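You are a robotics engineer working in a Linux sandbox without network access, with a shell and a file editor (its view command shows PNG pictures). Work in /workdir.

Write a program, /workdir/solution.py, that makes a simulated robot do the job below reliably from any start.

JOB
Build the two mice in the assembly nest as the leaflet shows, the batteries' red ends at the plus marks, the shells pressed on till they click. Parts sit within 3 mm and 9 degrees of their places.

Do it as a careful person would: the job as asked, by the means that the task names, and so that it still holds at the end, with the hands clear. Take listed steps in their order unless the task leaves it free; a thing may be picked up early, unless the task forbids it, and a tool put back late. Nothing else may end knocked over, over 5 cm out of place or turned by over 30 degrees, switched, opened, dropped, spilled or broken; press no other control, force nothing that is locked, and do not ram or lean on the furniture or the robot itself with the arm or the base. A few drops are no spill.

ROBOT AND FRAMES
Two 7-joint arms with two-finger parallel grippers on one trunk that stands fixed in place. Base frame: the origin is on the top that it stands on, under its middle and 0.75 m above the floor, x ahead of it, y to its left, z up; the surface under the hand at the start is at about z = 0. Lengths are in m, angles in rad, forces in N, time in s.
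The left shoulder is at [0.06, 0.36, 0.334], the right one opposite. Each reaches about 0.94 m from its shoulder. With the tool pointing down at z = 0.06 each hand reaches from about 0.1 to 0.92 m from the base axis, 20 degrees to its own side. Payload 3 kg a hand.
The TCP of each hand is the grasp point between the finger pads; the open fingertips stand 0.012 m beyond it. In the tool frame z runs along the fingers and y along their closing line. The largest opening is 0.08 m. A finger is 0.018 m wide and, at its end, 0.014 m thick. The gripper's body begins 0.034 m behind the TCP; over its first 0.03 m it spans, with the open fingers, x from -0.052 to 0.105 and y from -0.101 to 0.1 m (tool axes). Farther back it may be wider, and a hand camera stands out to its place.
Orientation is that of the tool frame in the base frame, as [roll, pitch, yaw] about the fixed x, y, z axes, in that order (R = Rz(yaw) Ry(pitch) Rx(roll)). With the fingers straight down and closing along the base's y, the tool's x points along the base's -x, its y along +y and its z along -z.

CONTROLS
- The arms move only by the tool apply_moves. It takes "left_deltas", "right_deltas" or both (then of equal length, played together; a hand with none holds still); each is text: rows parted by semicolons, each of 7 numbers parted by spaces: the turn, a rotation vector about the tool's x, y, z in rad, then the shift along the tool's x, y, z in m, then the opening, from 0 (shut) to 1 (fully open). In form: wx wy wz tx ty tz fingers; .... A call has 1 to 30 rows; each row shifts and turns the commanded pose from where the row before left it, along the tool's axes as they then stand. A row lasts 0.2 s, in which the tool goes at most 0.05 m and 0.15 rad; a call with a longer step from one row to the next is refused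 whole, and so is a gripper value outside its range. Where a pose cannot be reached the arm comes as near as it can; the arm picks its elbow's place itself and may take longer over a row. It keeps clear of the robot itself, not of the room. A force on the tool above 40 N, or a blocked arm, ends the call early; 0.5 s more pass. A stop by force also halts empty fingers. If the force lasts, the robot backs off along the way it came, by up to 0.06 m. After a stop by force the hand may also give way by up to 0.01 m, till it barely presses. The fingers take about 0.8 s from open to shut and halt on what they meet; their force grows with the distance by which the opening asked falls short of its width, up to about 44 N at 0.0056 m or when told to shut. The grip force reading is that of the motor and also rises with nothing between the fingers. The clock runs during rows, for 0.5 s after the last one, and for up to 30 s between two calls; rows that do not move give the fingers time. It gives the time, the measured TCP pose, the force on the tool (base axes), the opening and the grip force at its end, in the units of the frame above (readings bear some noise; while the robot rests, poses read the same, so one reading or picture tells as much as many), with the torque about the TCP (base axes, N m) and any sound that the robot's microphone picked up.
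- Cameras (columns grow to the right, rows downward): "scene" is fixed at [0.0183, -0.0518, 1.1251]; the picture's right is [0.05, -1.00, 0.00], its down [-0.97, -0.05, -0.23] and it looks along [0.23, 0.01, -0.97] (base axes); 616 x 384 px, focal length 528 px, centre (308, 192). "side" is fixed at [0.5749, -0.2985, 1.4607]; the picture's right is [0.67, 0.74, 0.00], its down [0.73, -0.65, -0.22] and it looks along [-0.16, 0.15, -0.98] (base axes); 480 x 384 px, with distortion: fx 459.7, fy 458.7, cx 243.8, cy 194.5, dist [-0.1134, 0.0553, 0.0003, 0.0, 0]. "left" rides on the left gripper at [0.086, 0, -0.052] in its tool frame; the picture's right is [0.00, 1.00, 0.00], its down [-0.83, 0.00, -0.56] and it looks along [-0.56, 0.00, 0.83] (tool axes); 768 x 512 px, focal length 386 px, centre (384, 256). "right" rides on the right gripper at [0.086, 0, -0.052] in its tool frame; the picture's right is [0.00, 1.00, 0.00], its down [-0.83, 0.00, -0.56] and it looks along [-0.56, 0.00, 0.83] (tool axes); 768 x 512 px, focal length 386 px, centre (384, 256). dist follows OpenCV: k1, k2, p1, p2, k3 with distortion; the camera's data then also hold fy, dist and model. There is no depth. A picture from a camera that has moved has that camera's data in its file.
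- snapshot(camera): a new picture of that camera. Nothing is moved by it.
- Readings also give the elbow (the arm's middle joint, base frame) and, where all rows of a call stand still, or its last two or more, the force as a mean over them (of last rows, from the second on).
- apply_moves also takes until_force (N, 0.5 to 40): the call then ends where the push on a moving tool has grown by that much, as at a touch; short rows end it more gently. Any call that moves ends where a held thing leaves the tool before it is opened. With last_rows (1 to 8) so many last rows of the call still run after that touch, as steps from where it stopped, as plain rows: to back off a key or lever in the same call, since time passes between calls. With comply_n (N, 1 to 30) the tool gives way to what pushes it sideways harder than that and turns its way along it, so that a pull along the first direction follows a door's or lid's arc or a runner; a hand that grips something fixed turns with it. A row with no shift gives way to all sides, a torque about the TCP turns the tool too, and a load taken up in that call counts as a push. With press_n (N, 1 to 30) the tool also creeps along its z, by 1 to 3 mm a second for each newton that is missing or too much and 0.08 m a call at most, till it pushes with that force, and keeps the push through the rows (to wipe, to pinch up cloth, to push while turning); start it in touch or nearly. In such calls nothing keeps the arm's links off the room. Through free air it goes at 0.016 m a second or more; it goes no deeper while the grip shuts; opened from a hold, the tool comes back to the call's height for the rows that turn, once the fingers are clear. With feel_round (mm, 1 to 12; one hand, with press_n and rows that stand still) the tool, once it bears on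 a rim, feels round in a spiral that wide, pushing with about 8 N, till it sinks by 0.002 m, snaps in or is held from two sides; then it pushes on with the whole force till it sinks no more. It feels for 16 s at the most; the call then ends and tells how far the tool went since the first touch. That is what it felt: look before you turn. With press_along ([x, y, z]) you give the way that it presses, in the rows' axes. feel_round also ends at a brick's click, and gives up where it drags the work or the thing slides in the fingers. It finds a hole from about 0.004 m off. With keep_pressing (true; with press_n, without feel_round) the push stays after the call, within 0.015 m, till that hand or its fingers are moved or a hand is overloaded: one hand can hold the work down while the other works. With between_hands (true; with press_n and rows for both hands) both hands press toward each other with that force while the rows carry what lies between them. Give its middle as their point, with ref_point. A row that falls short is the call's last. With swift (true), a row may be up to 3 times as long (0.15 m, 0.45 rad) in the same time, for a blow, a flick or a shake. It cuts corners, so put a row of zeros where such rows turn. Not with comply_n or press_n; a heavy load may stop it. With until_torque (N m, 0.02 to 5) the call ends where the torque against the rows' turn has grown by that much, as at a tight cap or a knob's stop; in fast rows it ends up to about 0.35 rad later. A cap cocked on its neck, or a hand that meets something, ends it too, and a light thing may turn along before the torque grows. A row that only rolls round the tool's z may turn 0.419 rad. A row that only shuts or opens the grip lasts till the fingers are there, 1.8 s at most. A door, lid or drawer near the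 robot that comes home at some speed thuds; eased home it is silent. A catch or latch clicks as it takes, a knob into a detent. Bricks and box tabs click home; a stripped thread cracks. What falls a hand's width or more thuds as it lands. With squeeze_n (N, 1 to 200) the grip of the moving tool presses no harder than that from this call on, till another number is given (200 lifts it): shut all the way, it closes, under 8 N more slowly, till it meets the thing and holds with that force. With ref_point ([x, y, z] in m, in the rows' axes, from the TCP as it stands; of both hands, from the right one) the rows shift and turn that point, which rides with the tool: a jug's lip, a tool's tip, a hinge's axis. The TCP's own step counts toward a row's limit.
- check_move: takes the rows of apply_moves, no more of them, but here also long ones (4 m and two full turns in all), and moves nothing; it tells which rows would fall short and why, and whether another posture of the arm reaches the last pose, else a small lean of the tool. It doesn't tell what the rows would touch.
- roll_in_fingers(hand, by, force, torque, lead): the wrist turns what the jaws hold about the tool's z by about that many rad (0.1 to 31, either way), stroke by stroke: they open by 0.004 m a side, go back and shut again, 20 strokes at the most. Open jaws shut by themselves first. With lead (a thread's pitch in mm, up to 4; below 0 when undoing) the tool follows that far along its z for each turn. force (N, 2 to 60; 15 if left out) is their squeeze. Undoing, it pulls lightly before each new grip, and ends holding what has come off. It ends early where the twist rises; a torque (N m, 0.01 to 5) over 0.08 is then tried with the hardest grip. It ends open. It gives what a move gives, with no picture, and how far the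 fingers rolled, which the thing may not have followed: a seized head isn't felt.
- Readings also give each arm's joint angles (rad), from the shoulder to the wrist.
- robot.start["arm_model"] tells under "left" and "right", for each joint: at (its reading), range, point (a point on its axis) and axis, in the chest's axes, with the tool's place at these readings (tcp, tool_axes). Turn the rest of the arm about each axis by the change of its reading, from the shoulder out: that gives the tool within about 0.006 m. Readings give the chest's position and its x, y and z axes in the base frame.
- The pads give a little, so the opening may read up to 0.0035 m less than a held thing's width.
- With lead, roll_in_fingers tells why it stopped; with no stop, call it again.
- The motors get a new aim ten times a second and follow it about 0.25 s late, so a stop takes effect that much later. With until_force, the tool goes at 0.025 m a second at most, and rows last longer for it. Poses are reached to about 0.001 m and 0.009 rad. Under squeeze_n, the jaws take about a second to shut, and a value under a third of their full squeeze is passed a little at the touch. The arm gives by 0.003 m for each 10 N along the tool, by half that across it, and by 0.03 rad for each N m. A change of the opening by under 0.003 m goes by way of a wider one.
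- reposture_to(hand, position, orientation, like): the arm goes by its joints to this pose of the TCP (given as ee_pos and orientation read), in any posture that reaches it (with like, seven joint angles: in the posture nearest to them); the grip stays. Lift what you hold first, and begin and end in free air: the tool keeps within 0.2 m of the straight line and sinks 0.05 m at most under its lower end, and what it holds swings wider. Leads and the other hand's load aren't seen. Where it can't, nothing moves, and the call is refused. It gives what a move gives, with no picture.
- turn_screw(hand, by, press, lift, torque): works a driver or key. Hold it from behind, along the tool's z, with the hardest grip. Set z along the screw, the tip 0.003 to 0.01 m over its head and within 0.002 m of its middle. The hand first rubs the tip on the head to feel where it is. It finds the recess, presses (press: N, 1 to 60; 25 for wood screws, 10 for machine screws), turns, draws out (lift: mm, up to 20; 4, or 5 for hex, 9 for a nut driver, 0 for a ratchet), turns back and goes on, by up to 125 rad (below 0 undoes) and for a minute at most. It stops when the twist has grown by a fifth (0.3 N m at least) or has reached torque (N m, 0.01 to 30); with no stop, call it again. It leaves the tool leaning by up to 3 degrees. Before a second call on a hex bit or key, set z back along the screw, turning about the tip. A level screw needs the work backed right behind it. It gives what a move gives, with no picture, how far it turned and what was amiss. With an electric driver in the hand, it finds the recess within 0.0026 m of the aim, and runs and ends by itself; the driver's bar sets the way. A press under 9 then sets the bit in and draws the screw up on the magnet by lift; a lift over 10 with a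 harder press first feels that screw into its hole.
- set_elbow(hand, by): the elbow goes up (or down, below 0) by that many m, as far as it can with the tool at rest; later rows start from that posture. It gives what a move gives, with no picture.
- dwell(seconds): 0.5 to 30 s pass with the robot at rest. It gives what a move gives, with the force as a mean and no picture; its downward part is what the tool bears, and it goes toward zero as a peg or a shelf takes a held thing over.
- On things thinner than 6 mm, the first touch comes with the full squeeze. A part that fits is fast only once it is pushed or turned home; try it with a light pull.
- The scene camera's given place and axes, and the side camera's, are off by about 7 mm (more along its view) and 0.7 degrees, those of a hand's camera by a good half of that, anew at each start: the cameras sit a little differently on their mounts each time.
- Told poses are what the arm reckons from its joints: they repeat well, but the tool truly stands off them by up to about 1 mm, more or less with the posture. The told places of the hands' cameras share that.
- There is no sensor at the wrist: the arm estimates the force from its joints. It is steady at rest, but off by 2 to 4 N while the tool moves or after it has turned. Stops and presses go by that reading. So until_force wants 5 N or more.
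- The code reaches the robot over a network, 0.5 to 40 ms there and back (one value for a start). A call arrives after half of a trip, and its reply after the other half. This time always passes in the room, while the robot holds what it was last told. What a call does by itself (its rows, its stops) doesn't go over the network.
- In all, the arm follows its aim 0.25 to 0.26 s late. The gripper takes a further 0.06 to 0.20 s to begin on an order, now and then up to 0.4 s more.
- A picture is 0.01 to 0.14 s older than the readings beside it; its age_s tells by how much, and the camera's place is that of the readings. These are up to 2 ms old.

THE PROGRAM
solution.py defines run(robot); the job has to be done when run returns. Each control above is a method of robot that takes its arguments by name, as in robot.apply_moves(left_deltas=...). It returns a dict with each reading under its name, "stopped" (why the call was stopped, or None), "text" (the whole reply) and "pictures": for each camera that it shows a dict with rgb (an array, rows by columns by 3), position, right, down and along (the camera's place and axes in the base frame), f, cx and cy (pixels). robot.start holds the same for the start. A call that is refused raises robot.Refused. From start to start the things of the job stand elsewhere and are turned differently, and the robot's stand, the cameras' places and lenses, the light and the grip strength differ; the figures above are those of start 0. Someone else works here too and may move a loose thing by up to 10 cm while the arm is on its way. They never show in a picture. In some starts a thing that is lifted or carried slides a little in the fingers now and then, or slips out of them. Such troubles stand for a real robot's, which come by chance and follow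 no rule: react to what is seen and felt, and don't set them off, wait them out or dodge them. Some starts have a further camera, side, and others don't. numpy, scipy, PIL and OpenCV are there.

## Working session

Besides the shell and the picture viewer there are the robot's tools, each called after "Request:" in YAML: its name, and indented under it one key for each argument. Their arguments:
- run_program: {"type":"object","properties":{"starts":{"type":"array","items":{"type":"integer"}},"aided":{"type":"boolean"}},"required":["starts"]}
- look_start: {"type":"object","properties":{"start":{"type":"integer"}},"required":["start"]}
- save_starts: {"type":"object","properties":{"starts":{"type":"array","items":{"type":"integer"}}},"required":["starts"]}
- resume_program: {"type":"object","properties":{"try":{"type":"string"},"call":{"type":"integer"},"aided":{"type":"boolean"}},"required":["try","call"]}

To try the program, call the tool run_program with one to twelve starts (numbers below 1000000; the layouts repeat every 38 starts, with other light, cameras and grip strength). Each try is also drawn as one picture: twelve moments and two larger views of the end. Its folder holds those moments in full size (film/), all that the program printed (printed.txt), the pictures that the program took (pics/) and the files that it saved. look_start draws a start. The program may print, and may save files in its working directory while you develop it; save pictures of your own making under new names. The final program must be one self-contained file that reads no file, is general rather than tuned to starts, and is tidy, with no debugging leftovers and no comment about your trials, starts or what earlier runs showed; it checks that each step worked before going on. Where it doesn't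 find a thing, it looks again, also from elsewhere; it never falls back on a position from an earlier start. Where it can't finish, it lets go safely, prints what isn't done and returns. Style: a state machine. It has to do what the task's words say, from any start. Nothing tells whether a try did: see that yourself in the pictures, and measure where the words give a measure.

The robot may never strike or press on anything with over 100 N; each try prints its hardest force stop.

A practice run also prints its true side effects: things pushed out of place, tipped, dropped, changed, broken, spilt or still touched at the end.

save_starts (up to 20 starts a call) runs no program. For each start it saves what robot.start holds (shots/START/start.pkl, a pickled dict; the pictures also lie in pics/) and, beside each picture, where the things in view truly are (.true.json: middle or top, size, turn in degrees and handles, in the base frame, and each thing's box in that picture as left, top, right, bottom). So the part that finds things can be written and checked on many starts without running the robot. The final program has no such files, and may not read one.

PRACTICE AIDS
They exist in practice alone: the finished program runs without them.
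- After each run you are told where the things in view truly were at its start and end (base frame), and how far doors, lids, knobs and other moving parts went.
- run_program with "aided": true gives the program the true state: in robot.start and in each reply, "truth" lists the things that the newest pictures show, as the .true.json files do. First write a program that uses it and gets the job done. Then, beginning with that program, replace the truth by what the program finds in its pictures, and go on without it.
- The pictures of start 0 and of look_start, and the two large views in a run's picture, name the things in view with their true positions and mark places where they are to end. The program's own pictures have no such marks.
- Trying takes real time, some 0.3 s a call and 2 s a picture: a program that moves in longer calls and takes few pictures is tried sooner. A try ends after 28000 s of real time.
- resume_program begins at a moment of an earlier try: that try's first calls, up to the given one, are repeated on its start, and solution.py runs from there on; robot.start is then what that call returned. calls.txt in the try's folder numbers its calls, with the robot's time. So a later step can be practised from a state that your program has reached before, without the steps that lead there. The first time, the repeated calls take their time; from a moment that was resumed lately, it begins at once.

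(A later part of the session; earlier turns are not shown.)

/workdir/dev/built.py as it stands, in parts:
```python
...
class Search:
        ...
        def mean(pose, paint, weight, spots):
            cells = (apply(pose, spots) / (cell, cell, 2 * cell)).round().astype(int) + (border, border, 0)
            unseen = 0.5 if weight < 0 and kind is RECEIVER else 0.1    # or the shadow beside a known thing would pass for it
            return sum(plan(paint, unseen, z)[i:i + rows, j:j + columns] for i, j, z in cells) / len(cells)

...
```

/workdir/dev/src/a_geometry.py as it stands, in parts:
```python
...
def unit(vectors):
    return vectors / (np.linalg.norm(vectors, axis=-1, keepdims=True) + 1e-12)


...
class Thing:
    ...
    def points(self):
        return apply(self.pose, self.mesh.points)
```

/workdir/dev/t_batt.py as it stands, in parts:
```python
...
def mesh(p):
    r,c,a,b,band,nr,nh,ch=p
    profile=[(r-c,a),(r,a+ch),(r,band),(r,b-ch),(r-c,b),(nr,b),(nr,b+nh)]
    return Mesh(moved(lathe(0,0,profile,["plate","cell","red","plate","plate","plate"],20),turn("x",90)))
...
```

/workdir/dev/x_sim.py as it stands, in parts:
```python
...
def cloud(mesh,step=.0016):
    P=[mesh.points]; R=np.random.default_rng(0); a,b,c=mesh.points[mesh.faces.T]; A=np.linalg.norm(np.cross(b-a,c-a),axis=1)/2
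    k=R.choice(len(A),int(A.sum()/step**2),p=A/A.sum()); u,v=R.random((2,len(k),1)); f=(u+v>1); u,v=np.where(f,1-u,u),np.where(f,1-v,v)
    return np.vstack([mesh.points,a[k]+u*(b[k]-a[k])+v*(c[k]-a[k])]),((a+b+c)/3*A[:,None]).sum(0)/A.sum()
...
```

```bash
cat /tmp/a.txt /tmp/b.txt; sed -n 14,40p /workdir/dev/src/a_geometry.py
```

```text
battery 4 at [89  1  5] up [-0. -0.  1.]: STUCK 17s
== battery 5 of 6 plain
== board 30 of 30 plain
shell 1 at [  5 113  22] up [ 0.1 -0.2  1. ]: STUCK 8s
shell 7 at [ 30 112  19] up [-0.3  0.1 -1. ]: SHOVE g1.0 g0.1 g0.0 SEATED 14s
shell 14 at [ 63 -33  36] up [-0.1 -0.6  0.8]: STUCK 23s
shell 20 at [-38  -9  35] up [-0.2  0.5  0.9]: STUCK 4s
shell 21 at [52 26 38] up [-0.2  0.9  0.4]: STUCK 43s
shell 24 at [-28 -24  41] up [ 0.1 -0.7  0.7]: STUCK 30s
== shell 24 of 30 plain
wheel 2 at [-64 -54  16] up [-0.   0.8  0.6]: SHOVE g2.0 SEATED 30s
wheel 4 at [89  1  8] up [-0.  -0.8  0.6]: STUCK 7s
wheel 7 at [22 99 19] up [0. 0. 1.]: SHOVE g0.0 SEATED 35s
wheel 8 at [-33 126   8] up [ 0.  -0.8  0.6]: SHOVE? SHOVE g2.0 SEATED 16s
wheel 14 at [ 59 -34  19] up [-0. -0.  1.]: SHOVE g2.0 SEATED 10s
wheel 15 at [38 88 19] up [0. 0. 1.]: STUCK 45s
wheel 16 at [ 12 -14  16] up [0.  0.8 0.6]: SHOVE g2.0 SEATED 15s
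wheel 17 at [ 62 -85  16] up [-0.  -0.8  0.6]: SHOVE g2.0 SEATED 6s
wheel 18 at [-18  56  36] up [0.  0.8 0.6]: STUCK 8s
wheel 23 at [34 19 16] up [0.  0.8 0.6]: STUCK 12s
wheel 24 at [-34 -17  16] up [-0.  -0.8  0.6]: STUCK 0s
wheel 27 at [ 46 -52  36] up [0.  0.8 0.6]: STUCK 48s
wheel 29 at [-91   0   8] up [-0.   0.8  0.6]: STUCK 13s
== wheel 17 of 30 plain
receiver 0 at [ 14 -66  36] up [-1.   0.1 -0. ]: STUCK 34s
receiver 2 at [-64 -39  11] up [-1.  -0.   0.1]: SHOVE g0.1 SEATED 21s
receiver 5 at [57 77 17] up [-0. -0.  1.]: STUCK 34s
receiver 6 at [ 13 -20  16] up [0.5 0.8 0.2]: SHOVE? SHOVE g2.0 g0.1 g0.0 SEATED 38s
receiver 7 at [22 99 12] up [1.  0.  0.1]: SHOVE g1.9 g0.1 SEATED 14s
receiver 9 at [ 68 -54  11] up [ 1.  -0.   0.1]: SHOVE g1.9 g0.1 SEATED 13s
receiver 14 at [ 61 -34  11] up [-1.  -0.   0.1]: SHOVE g2.0 g0.1 SEATED 17s
receiver 15 at [38 93 11] up [ 1.  -0.   0.1]: STUCK 63s
receiver 16 at [ 13 -13  11] up [1.  0.  0.1]: SHOVE g1.0 g0.1 SEATED 14s
receiver 19 at [-14 107  12] up [1.  0.  0.1]: SHOVE g2.0 g0.1 SEATED 36s
receiver 20 at [-41  -8  11] up [ 1.  -0.   0.1]: SHOVE? SHOVE g1.0 g1.0 g1.0 g1.0 54s
receiver 21 at [62 32 11] up [1.  0.  0.1]: SHOVE g1.0 g0.1 SEATED 8s
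receiver 23 at [34 20 11] up [ 1.  -0.   0.1]: STUCK 22s
receiver 24 at [-31 -17  16] up [ 0.3 -0.9  0.2]: STUCK 26s
receiver 25 at [ -60 -130    3] up [-1.   0.   0.1]: SHOVE g0.1 SEATED 5s
receiver 27 at [ 59 -39  17] up [ 0.7 -0.  -0.7]: STUCK 37s
== receiver 14 of 30 plain
cover 1 at [  5 117  21] up [-0.1 -0.2  1. ]: STUCK 14s
cover 2 at [-47 -47  36] up [0.  0.5 0.8]: STUCK 31s
cover 5 at [60 77 34] up [-1. -0. -0.]: STUCK 54s
cover 6 at [  3 -35  52] up [-0.7  0.2  0.7]: STUCK 4s
cover 11 at [-70   1  23] up [-0. -0.  1.]: SHOVE g0.0 SEATED 43s
cover 14 at [ 67 -37  39] up [ 0.2 -0.7  0.7]: STUCK 20s
cover 16 at [ 10 -10  34] up [-1.  0.  0.]: SHOVE? STUCK 20s
cover 19 at [ -8 113  22] up [-0.1 -0.2  1. ]: STUCK 84s
cover 20 at [-39  -5  33] up [-0.   0.4  0.9]: SHOVE g0.0 SEATED 13s
cover 21 at [52 30 39] up [0.2 0.9 0.5]: STUCK 65s
cover 24 at [-33 -26  38] up [ 0.2 -0.7  0.7]: STUCK 3s
cover 25 at [ -58 -123   19] up [ 0.  -0.1  1. ]: STUCK 17s

MM = 1e-3
DEG = np.pi / 180
UP = np.array([0.0, 0.0, 1.0])


# ---------------------------------------------------------------- poses (4 x 4 matrices)

def shift(x=0.0, y=0.0, z=0.0):
    pose = np.eye(4)
    pose[:3, 3] = x, y, z
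    return pose


def turn(axis, degrees):
    pose = np.eye(4)
    pose[:3, :3] = Rotation.from_euler(axis, degrees, degrees=True).as_matrix()
    return pose


def pose_of(step):
    """The pose for a shift and a rotation vector (six numbers)."""
    pose = shift(*step[:3])
    pose[:3, :3] = Rotation.from_rotvec(step[3:]).as_matrix()
    return pose
```

```bash
cd /workdir/dev; cat /tmp/b.txt | tail -4; sed -n 40,83p src/a_geometry.py; python - <<'E'
from x_sim import *
R=np.random.default_rng(0); H=np.zeros((400,400)); o=np.array([-.2,-.2])
for k in (BOARD,RECEIVER,SHELLS['blue'],COVERS['blue'],BASES['blue']):
    P,com=cloud(k.mesh); hull=ConvexHull(k.mesh.points); eq=np.unique(hull.equations.round(3),axis=0); pts=k.mesh.points[hull.vertices]-com
    # steepest descent of the height of the centre of mass over directions
    D=unit(R.normal(size=(1500,3))); h=lambda D:(D@pts.T).max(1)
    for s in np.geomspace(.06,.002,400):
        E=unit(D+s*R.normal(size=D.shape)); m=h(E)<h(D); D[m]=E[m]
    C=Counter(tuple((-d*8).round().astype(int).tolist()) for d in D); print(k.name,'com',(com*1e3).round(1))
    for key,n in C.most_common(7):
        u=-D[(np.abs(-D*8-key)<=.5).all(1)].mean(0); print('   up',u.round(2),'%.0f%%'%(n/15),'tilt %.0f'%np.degrees(np.arccos(np.clip(u[2],-1,1))),'h %.1f'%(h(-u[None])[0]*1e3), 'xy-euler',np.degrees([np.arctan2(u[1],u[2]),-np.arcsin(u[0])]).round())
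E
```

```text
cover 24 at [-33 -26  38] up [ 0.2 -0.7  0.7]: STUCK 3s
cover 25 at [ -58 -123   19] up [ 0.  -0.1  1. ]: STUCK 17s
cover 27 at [ 49 -43  44] up [-0.1  0.8  0.6]: STUCK 85s
== cover 17 of 30 plain

def step_of(pose):
    return np.r_[pose[:3, 3], Rotation.from_matrix(pose[:3, :3]).as_rotvec()]


def inverse(pose):
    return np.linalg.inv(pose)


def apply(pose, points):
    """Points of any shape moved by one pose, or a list of points moved by each of many poses."""
    if pose.ndim == 2:
        return (points.reshape(-1, 3) @ pose[:3, :3].T + pose[:3, 3]).reshape(points.shape)
    return points @ np.swapaxes(pose[..., :3, :3], -1, -2) + pose[..., None, :3, 3]


def about(point, motion):
    return shift(*point) @ motion @ shift(*-point)


def gap(a, b):
    """Distance and angle between two poses."""
    step = step_of(inverse(a) @ b)
    return np.linalg.norm(step[:3]), np.linalg.norm(step[3:])


def heading(pose):
    return np.arctan2(pose[1, 0], pose[0, 0]) / DEG


def lean(pose):
    return np.arccos(np.clip(pose[2, 2], -1, 1))


def dot(a, b):
    return (a * b).sum(-1)


def unit(vectors):
    return vectors / (np.linalg.norm(vectors, axis=-1, keepdims=True) + 1e-12)


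# ---------------------------------------------------------------- meshes (drawn in mm)

circuit board com [ 2.5 -0.   3. ]
   up [-0.  0.  1.] 40% tilt 0 h 3.1 xy-euler [0. 0.]
   up [ 0.53 -0.   -0.85] 25% tilt 148 h 11.6 xy-euler [-180.  -32.]
   up [ 0.14  0.71 -0.69] 9% tilt 134 h 14.8 xy-euler [134.  -8.]
   up [ 0.14 -0.71 -0.69] 7% tilt 134 h 14.8 xy-euler [-134.   -8.]
   up [-0.84  0.   -0.55] 7% tilt 123 h 16.5 xy-euler [180.  57.]
   up [ 0.  -1.  -0.1] 3% tilt 96 h 17.6 xy-euler [-96.  -0.]
   up [-0.98  0.   -0.21] 3% tilt 102 h 17.3 xy-euler [180.  78.]
receiver com [ 0.  -0.  10.4]
   up [-0.99 -0.    0.13] 35% tilt 83 h 3.5 xy-euler [-0. 83.]
   up [0.99 0.   0.13] 34% tilt 83 h 3.5 xy-euler [  0. -83.]
   up [0.   0.99 0.15] 9% tilt 81 h 7.5 xy-euler [81. -0.]
   up [ 0.   -0.99  0.15] 9% tilt 81 h 7.5 xy-euler [-81.  -0.]
   up [-0. -0. -1.] 8% tilt 180 h 7.8 xy-euler [-180.    0.]
   up [-0.  0.  1.] 3% tilt 0 h 10.4 xy-euler [0. 0.]
   up [ 1.    0.   -0.01] 0% tilt 91 h 3.8 xy-euler [180. -89.]
blue button shell com [25.6 -0.  16.1]
   up [-0.29 -0.   -0.96] 62% tilt 163 h 10.0 xy-euler [-180.   17.]
   up [-0. -0.  1.] 25% tilt 0 h 16.1 xy-euler [-0.  0.]
   up [ 1. -0.  0.] 13% tilt 90 h 24.0 xy-euler [-20. -90.]
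   up [-0.29  0.09 -0.95] 0% tilt 163 h 10.5 xy-euler [175.  17.]
   up [ 0.09 -0.    1.  ] 0% tilt 5 h 18.1 xy-euler [-0. -5.]
   up [ 0.25 -0.    0.97] 0% tilt 15 h 21.6 xy-euler [ -0. -15.]
   up [-0.28 -0.13 -0.95] 0% tilt 162 h 10.8 xy-euler [-172.   16.]
blue battery cover com [-26.8   0.   16.7]
   up [ 0.29 -0.   -0.96] 64% tilt 163 h 11.4 xy-euler [-180.  -17.]
   up [0. 0. 1.] 26% tilt 0 h 16.7 xy-euler [ 0. -0.]
   up [-1.  0. -0.] 10% tilt 90 h 26.5 xy-euler [176.  90.]
   up [-0.41  0.    0.91] 0% tilt 24 h 26.2 xy-euler [ 0. 24.]
   up [ 0.27  0.15 -0.95] 0% tilt 162 h 12.3 xy-euler [171. -16.]
   up [-0.13 -0.    0.99] 0% tilt 8 h 20.1 xy-euler [-0.  8.]
   up [-0.99 -0.    0.16] 0% tilt 81 h 28.8 xy-euler [-0. 81.]
blue base com [-2.9  0.   5.1]
   up [-0.01  0.   -1.  ] 49% tilt 179 h 11.0 xy-euler [180.   1.]
   up [ 0. -0.  1.] 48% tilt 0 h 5.1 xy-euler [-0. -0.]
   up [-0.16  0.25 -0.95] 1% tilt 163 h 14.9 xy-euler [166.   9.]
   up [-0.1  -0.14 -0.98] 0% tilt 170 h 13.4 xy-euler [-172.    6.]
   up [-0.09  0.11 -0.99] 0% tilt 172 h 12.9 xy-euler [174.   5.]
   up [-0.    0.11  0.99] 0% tilt 7 h 8.0 xy-euler [6. 0.]
   up [-0.16 -0.25 -0.95] 0% tilt 163 h 15.0 xy-euler [-165.    9.]
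```

```bash
cd /workdir; wc -l dev/src/*; cat /tmp/bash_jobs.1000/3220ce1aabbf/stdout | tail -20
```

```text
   193 dev/src/a_geometry.py
   145 dev/src/b_models.py
   244 dev/src/c_vision.py
   139 dev/src/d_arm.py
   121 dev/src/e_space.py
   148 dev/src/f_rig.py
   200 dev/src/g_kinds.py
   322 dev/src/h_find.py
   286 dev/src/i_plan.py
   487 dev/src/j_job.py
  2285 total
receiver 21 at [62 32 11] up [1.  0.  0.1]: SHOVE g1.0 g0.1 SEATED 8s
receiver 23 at [34 20 11] up [ 1.  -0.   0.1]: STUCK 22s
receiver 24 at [-31 -17  16] up [ 0.3 -0.9  0.2]: STUCK 26s
receiver 25 at [ -60 -130    3] up [-1.   0.   0.1]: SHOVE g0.1 SEATED 5s
receiver 27 at [ 59 -39  17] up [ 0.7 -0.  -0.7]: STUCK 37s
== receiver 14 of 30 plain
cover 1 at [  5 117  21] up [-0.1 -0.2  1. ]: STUCK 14s
cover 2 at [-47 -47  36] up [0.  0.5 0.8]: STUCK 31s
cover 5 at [60 77 34] up [-1. -0. -0.]: STUCK 54s
cover 6 at [  3 -35  52] up [-0.7  0.2  0.7]: STUCK 4s
cover 11 at [-70   1  23] up [-0. -0.  1.]: SHOVE g0.0 SEATED 43s
cover 14 at [ 67 -37  39] up [ 0.2 -0.7  0.7]: STUCK 20s
cover 16 at [ 10 -10  34] up [-1.  0.  0.]: SHOVE? STUCK 20s
cover 19 at [ -8 113  22] up [-0.1 -0.2  1. ]: STUCK 84s
cover 20 at [-39  -5  33] up [-0.   0.4  0.9]: SHOVE g0.0 SEATED 13s
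cover 21 at [52 30 39] up [0.2 0.9 0.5]: STUCK 65s
cover 24 at [-33 -26  38] up [ 0.2 -0.7  0.7]: STUCK 3s
cover 25 at [ -58 -123   19] up [ 0.  -0.1  1. ]: STUCK 17s
cover 27 at [ 49 -43  44] up [-0.1  0.8  0.6]: STUCK 85s
== cover 17 of 30 plain
```

```bash
cd /workdir/dev; cat src/g_*; cat x_drop.py; cat x_sim.py
```

```text
# ---------------------------------------------------------------- kinds of things, their grips and their seats

SURE = 0.1      # grips that cost less are the ones to seat a part from, or to turn it upright


@dataclass(eq=False)
class Grip:
    tool: np.ndarray        # the tool's pose in the part's frame
    skew: np.ndarray        # the part of that by which the pads stand askew; the shutting fingers may turn it away
    width: float            # the part's width between the pads, square and askew
    span: float
    cost: float             # 0 for the surest grip

    @property
    def held(self):
        """The part's pose in the tool's frame, once it lies square between the pads."""
        return self.skew @ inverse(self.tool)


def both_ways(*angles):
    return (0, *(side * angle for angle in angles for side in (-1, 1)))


def pinch(x, tips, width, cost=0.0, y=0.0, yaw=0.0, length=17, bite=3, tilts=(0,), twists=(0,), rolls=(0,)):
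    """Grips from above on a piece of this width and length at (x, y), with the fingers' lowest point at the height tips (mm).

    The hand stands either way round; it is tilted about its closing line, twisted about the vertical and rolled sideways.
    The pads' lowest stretch, about as high as bite, is centred on the piece.
    """
    grips = []
    for way, tilt, twist, roll in itertools.product((0, 180), tilts, twists, rolls):
        square = turn("z", yaw) @ turn("y", tilt) @ turn("z", way) @ DOWN
        if square[2, 0] < -0.7:     # the camera would hang lower than the fingers
            continue
        edge = apply(square, np.c_[PAD_EDGE[:, 0], np.zeros(len(PAD_EDGE)), PAD_EDGE[:, 1]])
        spot = np.average(edge, axis=0, weights=np.exp(-edge[:, 2] / bite))
        lift = tips - edge[:, 2].min() + (width / 2 + 12) * np.sin(abs(roll) * DEG)
        square = shift(*np.array([x - spot[0], y - spot[1], lift]) * MM) @ square
        tool = about(np.array([x, y, tips + 3]) * MM, turn("z", yaw + twist) @ turn("x", roll) @ turn("z", -yaw)) @ square
        span = (width + length * np.sin(abs(twist) * DEG)) / np.cos(twist * DEG) + 6 * np.sin(abs(roll) * DEG)
        extra = 0.3 * bool(tilt) + abs(tilt) / 40 + bool(twist) + abs(twist) / 20 + abs(roll) / 8
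        grips.append(Grip(tool, inverse(square) @ tool, width * MM, span * MM, cost + extra))
    return grips


def turned_grips(grips, motion, cost=0.0):
    return [replace(grip, tool=motion @ grip.tool, cost=grip.cost + cost) for grip in grips]


def righting(grips):
    """These grips, marked as the ones to choose for a part that must be turned upright."""
    return [replace(grip, cost=SURE / 2) for grip in grips]


TILTS = both_ways(14, 24, 32, 42, 50)


def base_grips():
    grips = pinch(-5, 1.2, 57.4, tilts=TILTS) + pinch(8, 1.2, 57.1, 0.4) + pinch(-18, 1.2, 57.5, 0.6, tilts=TILTS)
    grips += pinch(-35, 9.5, 18.4, 2, tilts=TILTS) + pinch(-35, 9.5, 10.9, 2, yaw=90, tilts=TILTS)      # by the socket
    for side in (-1, 1):
        grips += pinch(-35, 9.5, 10.9, 2.5, y=4.5 * side, yaw=90) + pinch(6 + 4.5 * side, 11, 26.2, 2.5)
    return grips + pinch(-41, 9.5, 18.4, 2.5) + pinch(-35, 12.2, 18.4, 3) + pinch(-35, 12.2, 10.9, 3, yaw=90)


def board_grips():
    grips = pinch(7.95, 9.8, 14.6, length=10, tilts=both_ways(12, 25, 38), twists=both_ways(20))
    grips += pinch(7.95, 7.8, 14.6, rolls=(-13, 13), tilts=both_ways(20))
    grips += pinch(-12, 1.9, 9.9, 2.5, length=10.8, tilts=TILTS)
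    for angle in (98, 106, 112, 118, 132, 148, 164, 180, 200):      # for one that lies upside down
        over = turned_grips(pinch(12.9, -1.5, 35.7), about(np.array([12.9, 0, 4]) * MM, turn("y", angle)), angle / 100)
        grips += righting(over) if angle < 120 else over
    return grips + pinch(7.95, 5.5, 10, 1, yaw=90) + pinch(7.95, 9.8, 10, 1.2, yaw=90, length=14.6, tilts=TILTS, twists=both_ways(20))


def wheel_grips():
    grips = pinch(0, 3.6, 6.8)
    for (tilt, tips), side in itertools.product(((15, 4.9), (30, 5.7), (45, 5.9)), (-1, 1)):
        grips += turned_grips(pinch(0, tips, 6.8), turn("y", side * tilt), tilt / 40)
    for tilt in both_ways(35, 55, 70):
        grips += turned_grips(pinch(0, -3, 21.4, yaw=90), turn("x", tilt), 2)
    return grips


def battery_grips():
    grips = pinch(0, -2.2, 10, yaw=90) + pinch(0, -3.4, 10, 0.2, yaw=90, tilts=TILTS, twists=both_ways(20, 40))
    grips += pinch(0, -3.4, 43.7, 1.5, length=4, tilts=TILTS) + pinch(0, -0.8, 43.7, 1.8, length=4, tilts=TILTS)
    for side in (-1, 1):
        leaning = side * np.array([33, 51])
        grips += pinch(side * 5, -3.4, 43.7, 2.5) + pinch(side * 6, -3.6, 43.7, 2.5, length=4, tilts=leaning, twists=both_ways(15))
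        grips += pinch(0, -3.4, 10, 1.5, y=side * 12, yaw=90, tilts=TILTS, twists=both_ways(25, 40))
        grips += pinch(0, -3.6, 10, 2, y=side * 17, yaw=90, tilts=leaning, twists=both_ways(10, 20))
        grips += pinch(0, -3.6, 10, 2.5, y=side * 20, yaw=90, tilts=leaning)
    return grips


def receiver_grips():
    grips = pinch(0, 9.5, 15.6, tilts=TILTS) + pinch(0, 9.5, 7.5, 0.8, yaw=90, bite=8, tilts=TILTS)
    grips += pinch(0, 6, 15.6, length=7.5, bite=30, tilts=TILTS, twists=(-20, -10, 10, 20))
    grips += pinch(0, 5, 7.5, 0.8, yaw=90, length=15.6, bite=30, tilts=TILTS, twists=(-25, -12, 12, 25))
    over = about(14.8 * MM * UP, turn("y", 180))
    for width, yaw in ((15.6, 0), (7.5, 90)):
        grips += turned_grips(pinch(0, 12.4, width, yaw=yaw, tilts=both_ways(20)), over, 1)
    grips += righting(turned_grips(pinch(0, 12.4, 15.6, tilts=(-40, -30, 30, 40)), over))
    for side, (axis, width, yaw) in itertools.product((-90, 90), (("y", 15.6, 0), ("x", 7.5, 90))):
        lying = about(14.8 * MM * UP, turn(axis, side))
        grips += turned_grips(pinch(0, 12, width, yaw=yaw, tilts=both_ways(25)), lying, 1)
        raising = turned_grips(pinch(0, 12, width, yaw=yaw, tilts=(-50, -46, 46, 50)), shift(z=3.5 * MM) @ lying)
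        grips += righting(grip for grip in raising if lean(grip.tool) > 90 * DEG)
        for aside, (across, heading, middle) in itertools.product((0, -5, 5), ((width, yaw, 14.8), (18.2, 90 - yaw, 9.1))):
            x, y = turn("z", heading)[:2, 0] * aside        # off centre or from end to end, for one that lies close to something
            grips += turned_grips(pinch(x, middle - 2.8, across, y=y, yaw=heading), about(middle * MM * UP, turn(axis, side)), 2)
    return grips


def shell_grips(end, near):
    grips = pinch(end * near, 1.5, 57.3, tilts=TILTS, rolls=both_ways(7)) + pinch(end * 19, 1.5, 56.6, 1, tilts=TILTS)
    grips += pinch(end * near, 9.2, 57.3, 1.2, tilts=TILTS) + pinch(end * 13, 1.5, 57.3, 1, tilts=TILTS, twists=(-15, 15), length=8)
    over = about(np.array([end * 8.5, 0, 3.5]) * MM, turn("y", -end * 164))
    grips += turned_grips(pinch(end * 8.5, -2, 57.3, tilts=both_ways(20, 36)), over, 1)
    raising = turned_grips(pinch(end * 8.5, -2, 57.3, tilts=(-43, -41, 41, 43)), over)
    return grips + righting(grip for grip in raising if (turn("y", end * 54) @ grip.tool)[2, 0] > 0.8 and lean(grip.tool) < 90 * DEG)


@functools.cache
def fingertip_poses():
    """The tool in all its slants, with its shut fingertips just above the origin."""
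    slants = np.array([grip.tool for grip in pinch(0, 2, 0, tilts=both_ways(12, 20, 25, 29, 33, 42, 50), rolls=both_ways(8, 16, 24))])
    slants = slants[clearance(apply(slants, HAND_BALLS[:, :3]), HAND_BALLS[:, 3], [TABLE]) > 3 * MM]
    return np.concatenate([turn("z", yaw) @ slants for yaw in range(0, 180, 10)])


FLAT = ("y", 0)
TOPPLES = tuple(((axis, side * angle), FLAT) for axis, angle in (("x", 12), ("y", 25), ("y", 54)) for side in (-1, 1))
EITHER_WAY = (shift(), turn("z", 180))


@dataclass(eq=False)
class Kind:
    name: str
    mesh: Mesh
    count: int = 1
    yaws: range = range(0, 360, 15)         # the headings to try when looking for it
    seeds: int = 4                          # how many likely places to try
    least: float = 0.6                      # the least score at which it is worth a closer look
    plain: float = 1.0                      # the score that it should reach from close by
    shows: float = 0.45                     # the share of its edges that should show under the hand
    rests: tuple = (FLAT,)                  # the turns that give its ways of lying
    falls: tuple = ()                       # further ways of lying after a fall
    topples: tuple = TOPPLES                # slants at which it may be let go, each with the way that it then lies
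    perches: bool = False                   # it may well lie aslant on other things
    round: bool = False                     # a turn about its y makes no difference
    grips: tuple = ()
    seat: np.ndarray = None                 # its place in the mouse (a base's: in its half of the nest)
    twins: tuple = (shift(),)               # turns that make no difference there
    hover: float = 0.015                    # how far above its seat it is lined up
    drop: float = 0.0                       # how far above its seat the fingers must stop
    squeeze: float = 200
    clicks: bool = False
    wary: float = 0.25                      # how much better it must fit after a slide in the fingers for that to be believed

    def rest_at(self, pose):
        """The way of lying that is nearest to a pose."""
        return max(self.rests + self.falls, key=lambda rest: max(turn(*rest)[2, :3] @ (pose @ twin)[2, :3] for twin in self.twins))


NEST = Kind("nest", nest_mesh(), yaws=range(-20, 21, 5), seeds=2)
LEAFLET = Kind("leaflet", leaflet_mesh())
HOLDER = Kind("holder", holder_mesh(), 2, range(-90, 90, 8))
CRADLE = shift(z=0.0258)    # a wheel's place in a holder

BOARD = Kind("circuit board", board_mesh(), 2, plain=0.9, falls=(("y", -148), ("y", 180)), perches=True, grips=board_grips(),
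             seat=shift(0.0192, 0, 0.0105), squeeze=25)
WHEEL = Kind("wheel", wheel_mesh(), 2, seeds=10, least=0.68, plain=0.8, falls=(("x", 55),), round=True, grips=wheel_grips(),
             seat=shift(0.02715, 0, 0.0251), twins=EITHER_WAY, squeeze=25, wary=4)
BATTERY = Kind("battery", battery_mesh(), 2, plain=1.15, perches=True, round=True, grips=battery_grips(),
               seat=shift(-0.016, 0, 0.0132), hover=0.02, drop=0.0053, squeeze=25, wary=1)
RECEIVER = Kind("receiver", receiver_mesh(), 2, range(0, 360, 20), seeds=8, least=0.85, shows=0.1,
                rests=(FLAT, ("y", 90)), falls=(("x", 90), ("y", 180)),
                topples=((("x", 12), FLAT), (("y", 120), ("y", 90)), (("x", 115), ("x", 90))),
                grips=receiver_grips(), seat=shift(-0.035, 0, 0.008), twins=EITHER_WAY, hover=0.013, wary=4)

COLOURS = {"white": 0.055, "blue": -0.055}      # each mouse's half of the nest
BASES = {colour: Kind(f"{colour} base", base_mesh(colour), shows=0.35, grips=base_grips(), seat=shift(y=y, z=0.0198), hover=0.022)
         for colour, y in COLOURS.items()}
SHELLS, COVERS = ({colour: Kind(f"{colour} {name}", shell_mesh(colour, end), plain=1.05, shows=0.3, falls=(("y", end * 164),),
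                                grips=shell_grips(end, near), seat=shift(z=0.0068), hover=0.035, clicks=True) for colour in COLOURS}
                  for name, end, near in (("button shell", 1, 11.5), ("battery cover", -1, 9.5)))

# The leaflet's steps, each with the kind of part for either mouse.
STEPS = [BASES, *(dict.fromkeys(COLOURS, kind) for kind in (BOARD, WHEEL, BATTERY, RECEIVER)), SHELLS, COVERS]

# Things are looked for in this order, so that the plainer ones are blanked out for the rest.
SEARCH_ORDER = [[NEST], [LEAFLET], [HOLDER], [BOARD], [*BASES.values(), *SHELLS.values(), *COVERS.values()],
                [WHEEL], [BATTERY], [RECEIVER]]


def upright(kind, pose, up):
    """A pose with a round part turned about its axle so that its z points as far up as it can."""
    return pose @ turn("y", np.arctan2(pose[:3, 0] @ up, pose[:3, 2] @ up) / DEG) if kind.round else pose
"""recovery practice (starts 380..759): the fingers let one part of each kind fall on its way"""
import numpy as np
def install(job,S,log,N):
    R=np.random.default_rng(N); rig=job.rig; swing=rig.swing; seen={}
    words=('base','board','wheel','battery','receiver','shell','cover')
    due={w:{int(R.integers(2))} for w in words}; due['wheel']={0,1}; due['receiver']={0,1}
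    done=set()
    def g(arm,joints,pose=None):
        if arm.load and job.put and job.put.colour:
            w=arm.load.kind.name.split()[-1]; k=int(len(job.steps[0])==1)
            if k in due[w] and (w,k) not in done:
                done.add((w,k)); way=job.space.route(arm,joints,job.space.other(arm).joints)
                if way is not None:
                    path=np.vstack([arm.joints,way]); f=R.uniform(0.1,0.9)*(len(path)-1); i=int(f)
                    swing(arm,path[i]+(f-i)*(path[i+1]-path[i]))
                    rig.jaws(arm,arm.width+0.012); rig.jaws(arm,0,arm.load.kind.squeeze)
                    log('   LET FALL',w,arm.pose[:3,3]*1e3,arm.width)
                    if arm.width<0.002: arm.before=arm.pose; raise S.Setback('TEST drop of the '+arm.load.kind.name)
        return swing(arm,joints,pose)
    rig.swing=g
"""x_sim.py word count [seed0]: parts dropped near the nest (quasi-static), then a dry run of the planner"""
from off import *
def cloud(mesh,step=.0016):
    P=[mesh.points]; R=np.random.default_rng(0); a,b,c=mesh.points[mesh.faces.T]; A=np.linalg.norm(np.cross(b-a,c-a),axis=1)/2
    k=R.choice(len(A),int(A.sum()/step**2),p=A/A.sum()); u,v=R.random((2,len(k),1)); f=(u+v>1); u,v=np.where(f,1-u,u),np.where(f,1-v,v)
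    return np.vstack([mesh.points,a[k]+u*(b[k]-a[k])+v*(c[k]-a[k])]),((a+b+c)/3*A[:,None]).sum(0)/A.sum()
def heights(things,c,h=.21):
    g=np.stack(np.meshgrid(np.arange(-h,h,MM)+c[0],np.arange(-h,h,MM)+c[1],indexing='ij'),-1); v=View(None,(1e4,.5,.5),shift(*c[:2],10)@turn('x',180),[])
    px=v.project(level(g.reshape(-1,2),0)); d=np.concatenate([v.cast(q,scene_of(things))[0] for q in np.array_split(px,40)])
    return np.maximum(10-d,0).reshape(g.shape[:2]),g[0,0]
def fall(mesh,pose,H,o,R):
    P,com=cloud(mesh); P=P-com; rot=pose[:3,:3]; xy=apply(pose,com)[:2]
    def z(rot,xy):
        Q=P@rot.T; i=np.clip(((Q[:,:2]+xy-o)/MM).round().astype(int),0,len(H)-1); return (H[i[:,0],i[:,1]]-Q[:,2]).max()
    z0=z(rot,xy)
    for it in range(2500):
        s=10**R.uniform(-1.2,0); w=R.normal(size=3)*s*.08*(1,1,.4); d=R.normal(size=2)*s*MM; r=Rotation.from_rotvec(w).as_matrix()@rot; z1=z(r,xy+d)
        if z1<z0-.2*np.linalg.norm(d)-.001*abs(w[2]): rot,xy,z0=r,xy+d,z1
    p=shift(*xy,z0); p[:3,:3]=rot; return p@shift(*-com)
def staged(n,word,colour):
    rig,b=found(n); part=None
    for a in rig.arms: a.joints=a.rest
    for step in STEPS:
        for c,k in step.items():
            p=b.of(k)[0]
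            if word in k.name and c==colour: return rig,b,p
            b.things.remove(p); b.built.append(p)
            if c in b.mice: m=b.mice[c]; m.mesh=m.mesh.joined(p.mesh,k.seat)
            else: p.pose=b.nest.pose@k.seat; b.mice[c]=replace(p)
def case(word,seed):
    f='/workdir/cases/fall_%s_%d.pkl'%(word,seed); R=np.random.default_rng(seed); n=(2,8,16,19,23,36)[seed%6]; colour='white' if seed%4==0 else 'blue'
    rig,b,part=staged(n,word,colour); b.things=[t for t in b.things if t is part or not t.kind.grips or not lies_over(t,b.nest)]
    if os.path.exists(f): part.pose=pickle.load(open(f,'rb'))
    else:
        H,o=heights(b.around(b.nest.centre,.3,part),b.nest.centre); spot=b.nest.centre[:2]+R.uniform(-1,1,2)*(.09,.125)
        pose=shift(*spot)@turn('z',R.uniform(0,360) if R.random()<.5 else R.normal()*25)@turn('x',R.normal()*8)@turn('y',R.normal()*(50 if part.mesh.radius<.03 else 15))@shift(*-part.mesh.centre)
        part.pose=upright(part.kind,fall(part.mesh,pose,H,o,R),UP); pickle.dump(part.pose,open(f,'wb'))
    return rig,b,part,colour
def dry(word,seed):
    rig,b,part,colour=case(word,seed); P=Planner(rig.space,b); kind=part.kind; t0=time.time()
    out=['%s %d at %s up %s:'%(word,seed,((part.centre-b.nest.pose[:3,3])*1e3).round().astype(int),part.pose[2,:3].round(1))]
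    for _ in range(6):
        pick=P.fetch(part,[colour])
        if not pick:
            o,good=P.shove(part,[colour])
            if o: out.append('SHOVE%s'%('' if good else '?')); part.pose=o.push@part.pose; continue
            out.append('STUCK'); break
        a=pick.arm; a.load=part; a.grip=pick.grip.held; d=P.destination(pick,[colour]); a.load=None
        out.append('g%.1f'%pick.grip.cost)
        if d.colour: out.append('SEATED'); break
        part.pose=d.target; P.spoilt[kind]+=3
        if d.host: continue
        slant,rest=max([*zip(kind.rests,kind.rests),*kind.topples,*zip(kind.falls,kind.falls)],key=lambda sr:max(turn(*sr[0])[2,:3]@(part.pose@t)[2,:3] for t in kind.twins))
        twin=max(kind.twins,key=lambda t:turn(*slant)[2,:3]@(part.pose@t)[2,:3])
        part.pose=part.pose@twin@inverse(resting(part.mesh,slant))@resting(part.mesh,rest)
    return ' '.join(out)+' %.0fs'%(time.time()-t0)
if __name__=='__main__':
  for a in sys.argv[1:]:
    word,*r=a.split(','); seeds=range(int(r[0]),int(r[1])) if len(r)==2 and int(r[1])>int(r[0])+4 else map(int,r); ok=0;n=0
    for s in seeds:
        o=dry(word,s); n+=1
        if 'SEATED' in o and 'SHOVE' not in o: ok+=1
        else: print(o,flush=True)
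    print('==',word,ok,'of',n,'plain',flush=True)
```

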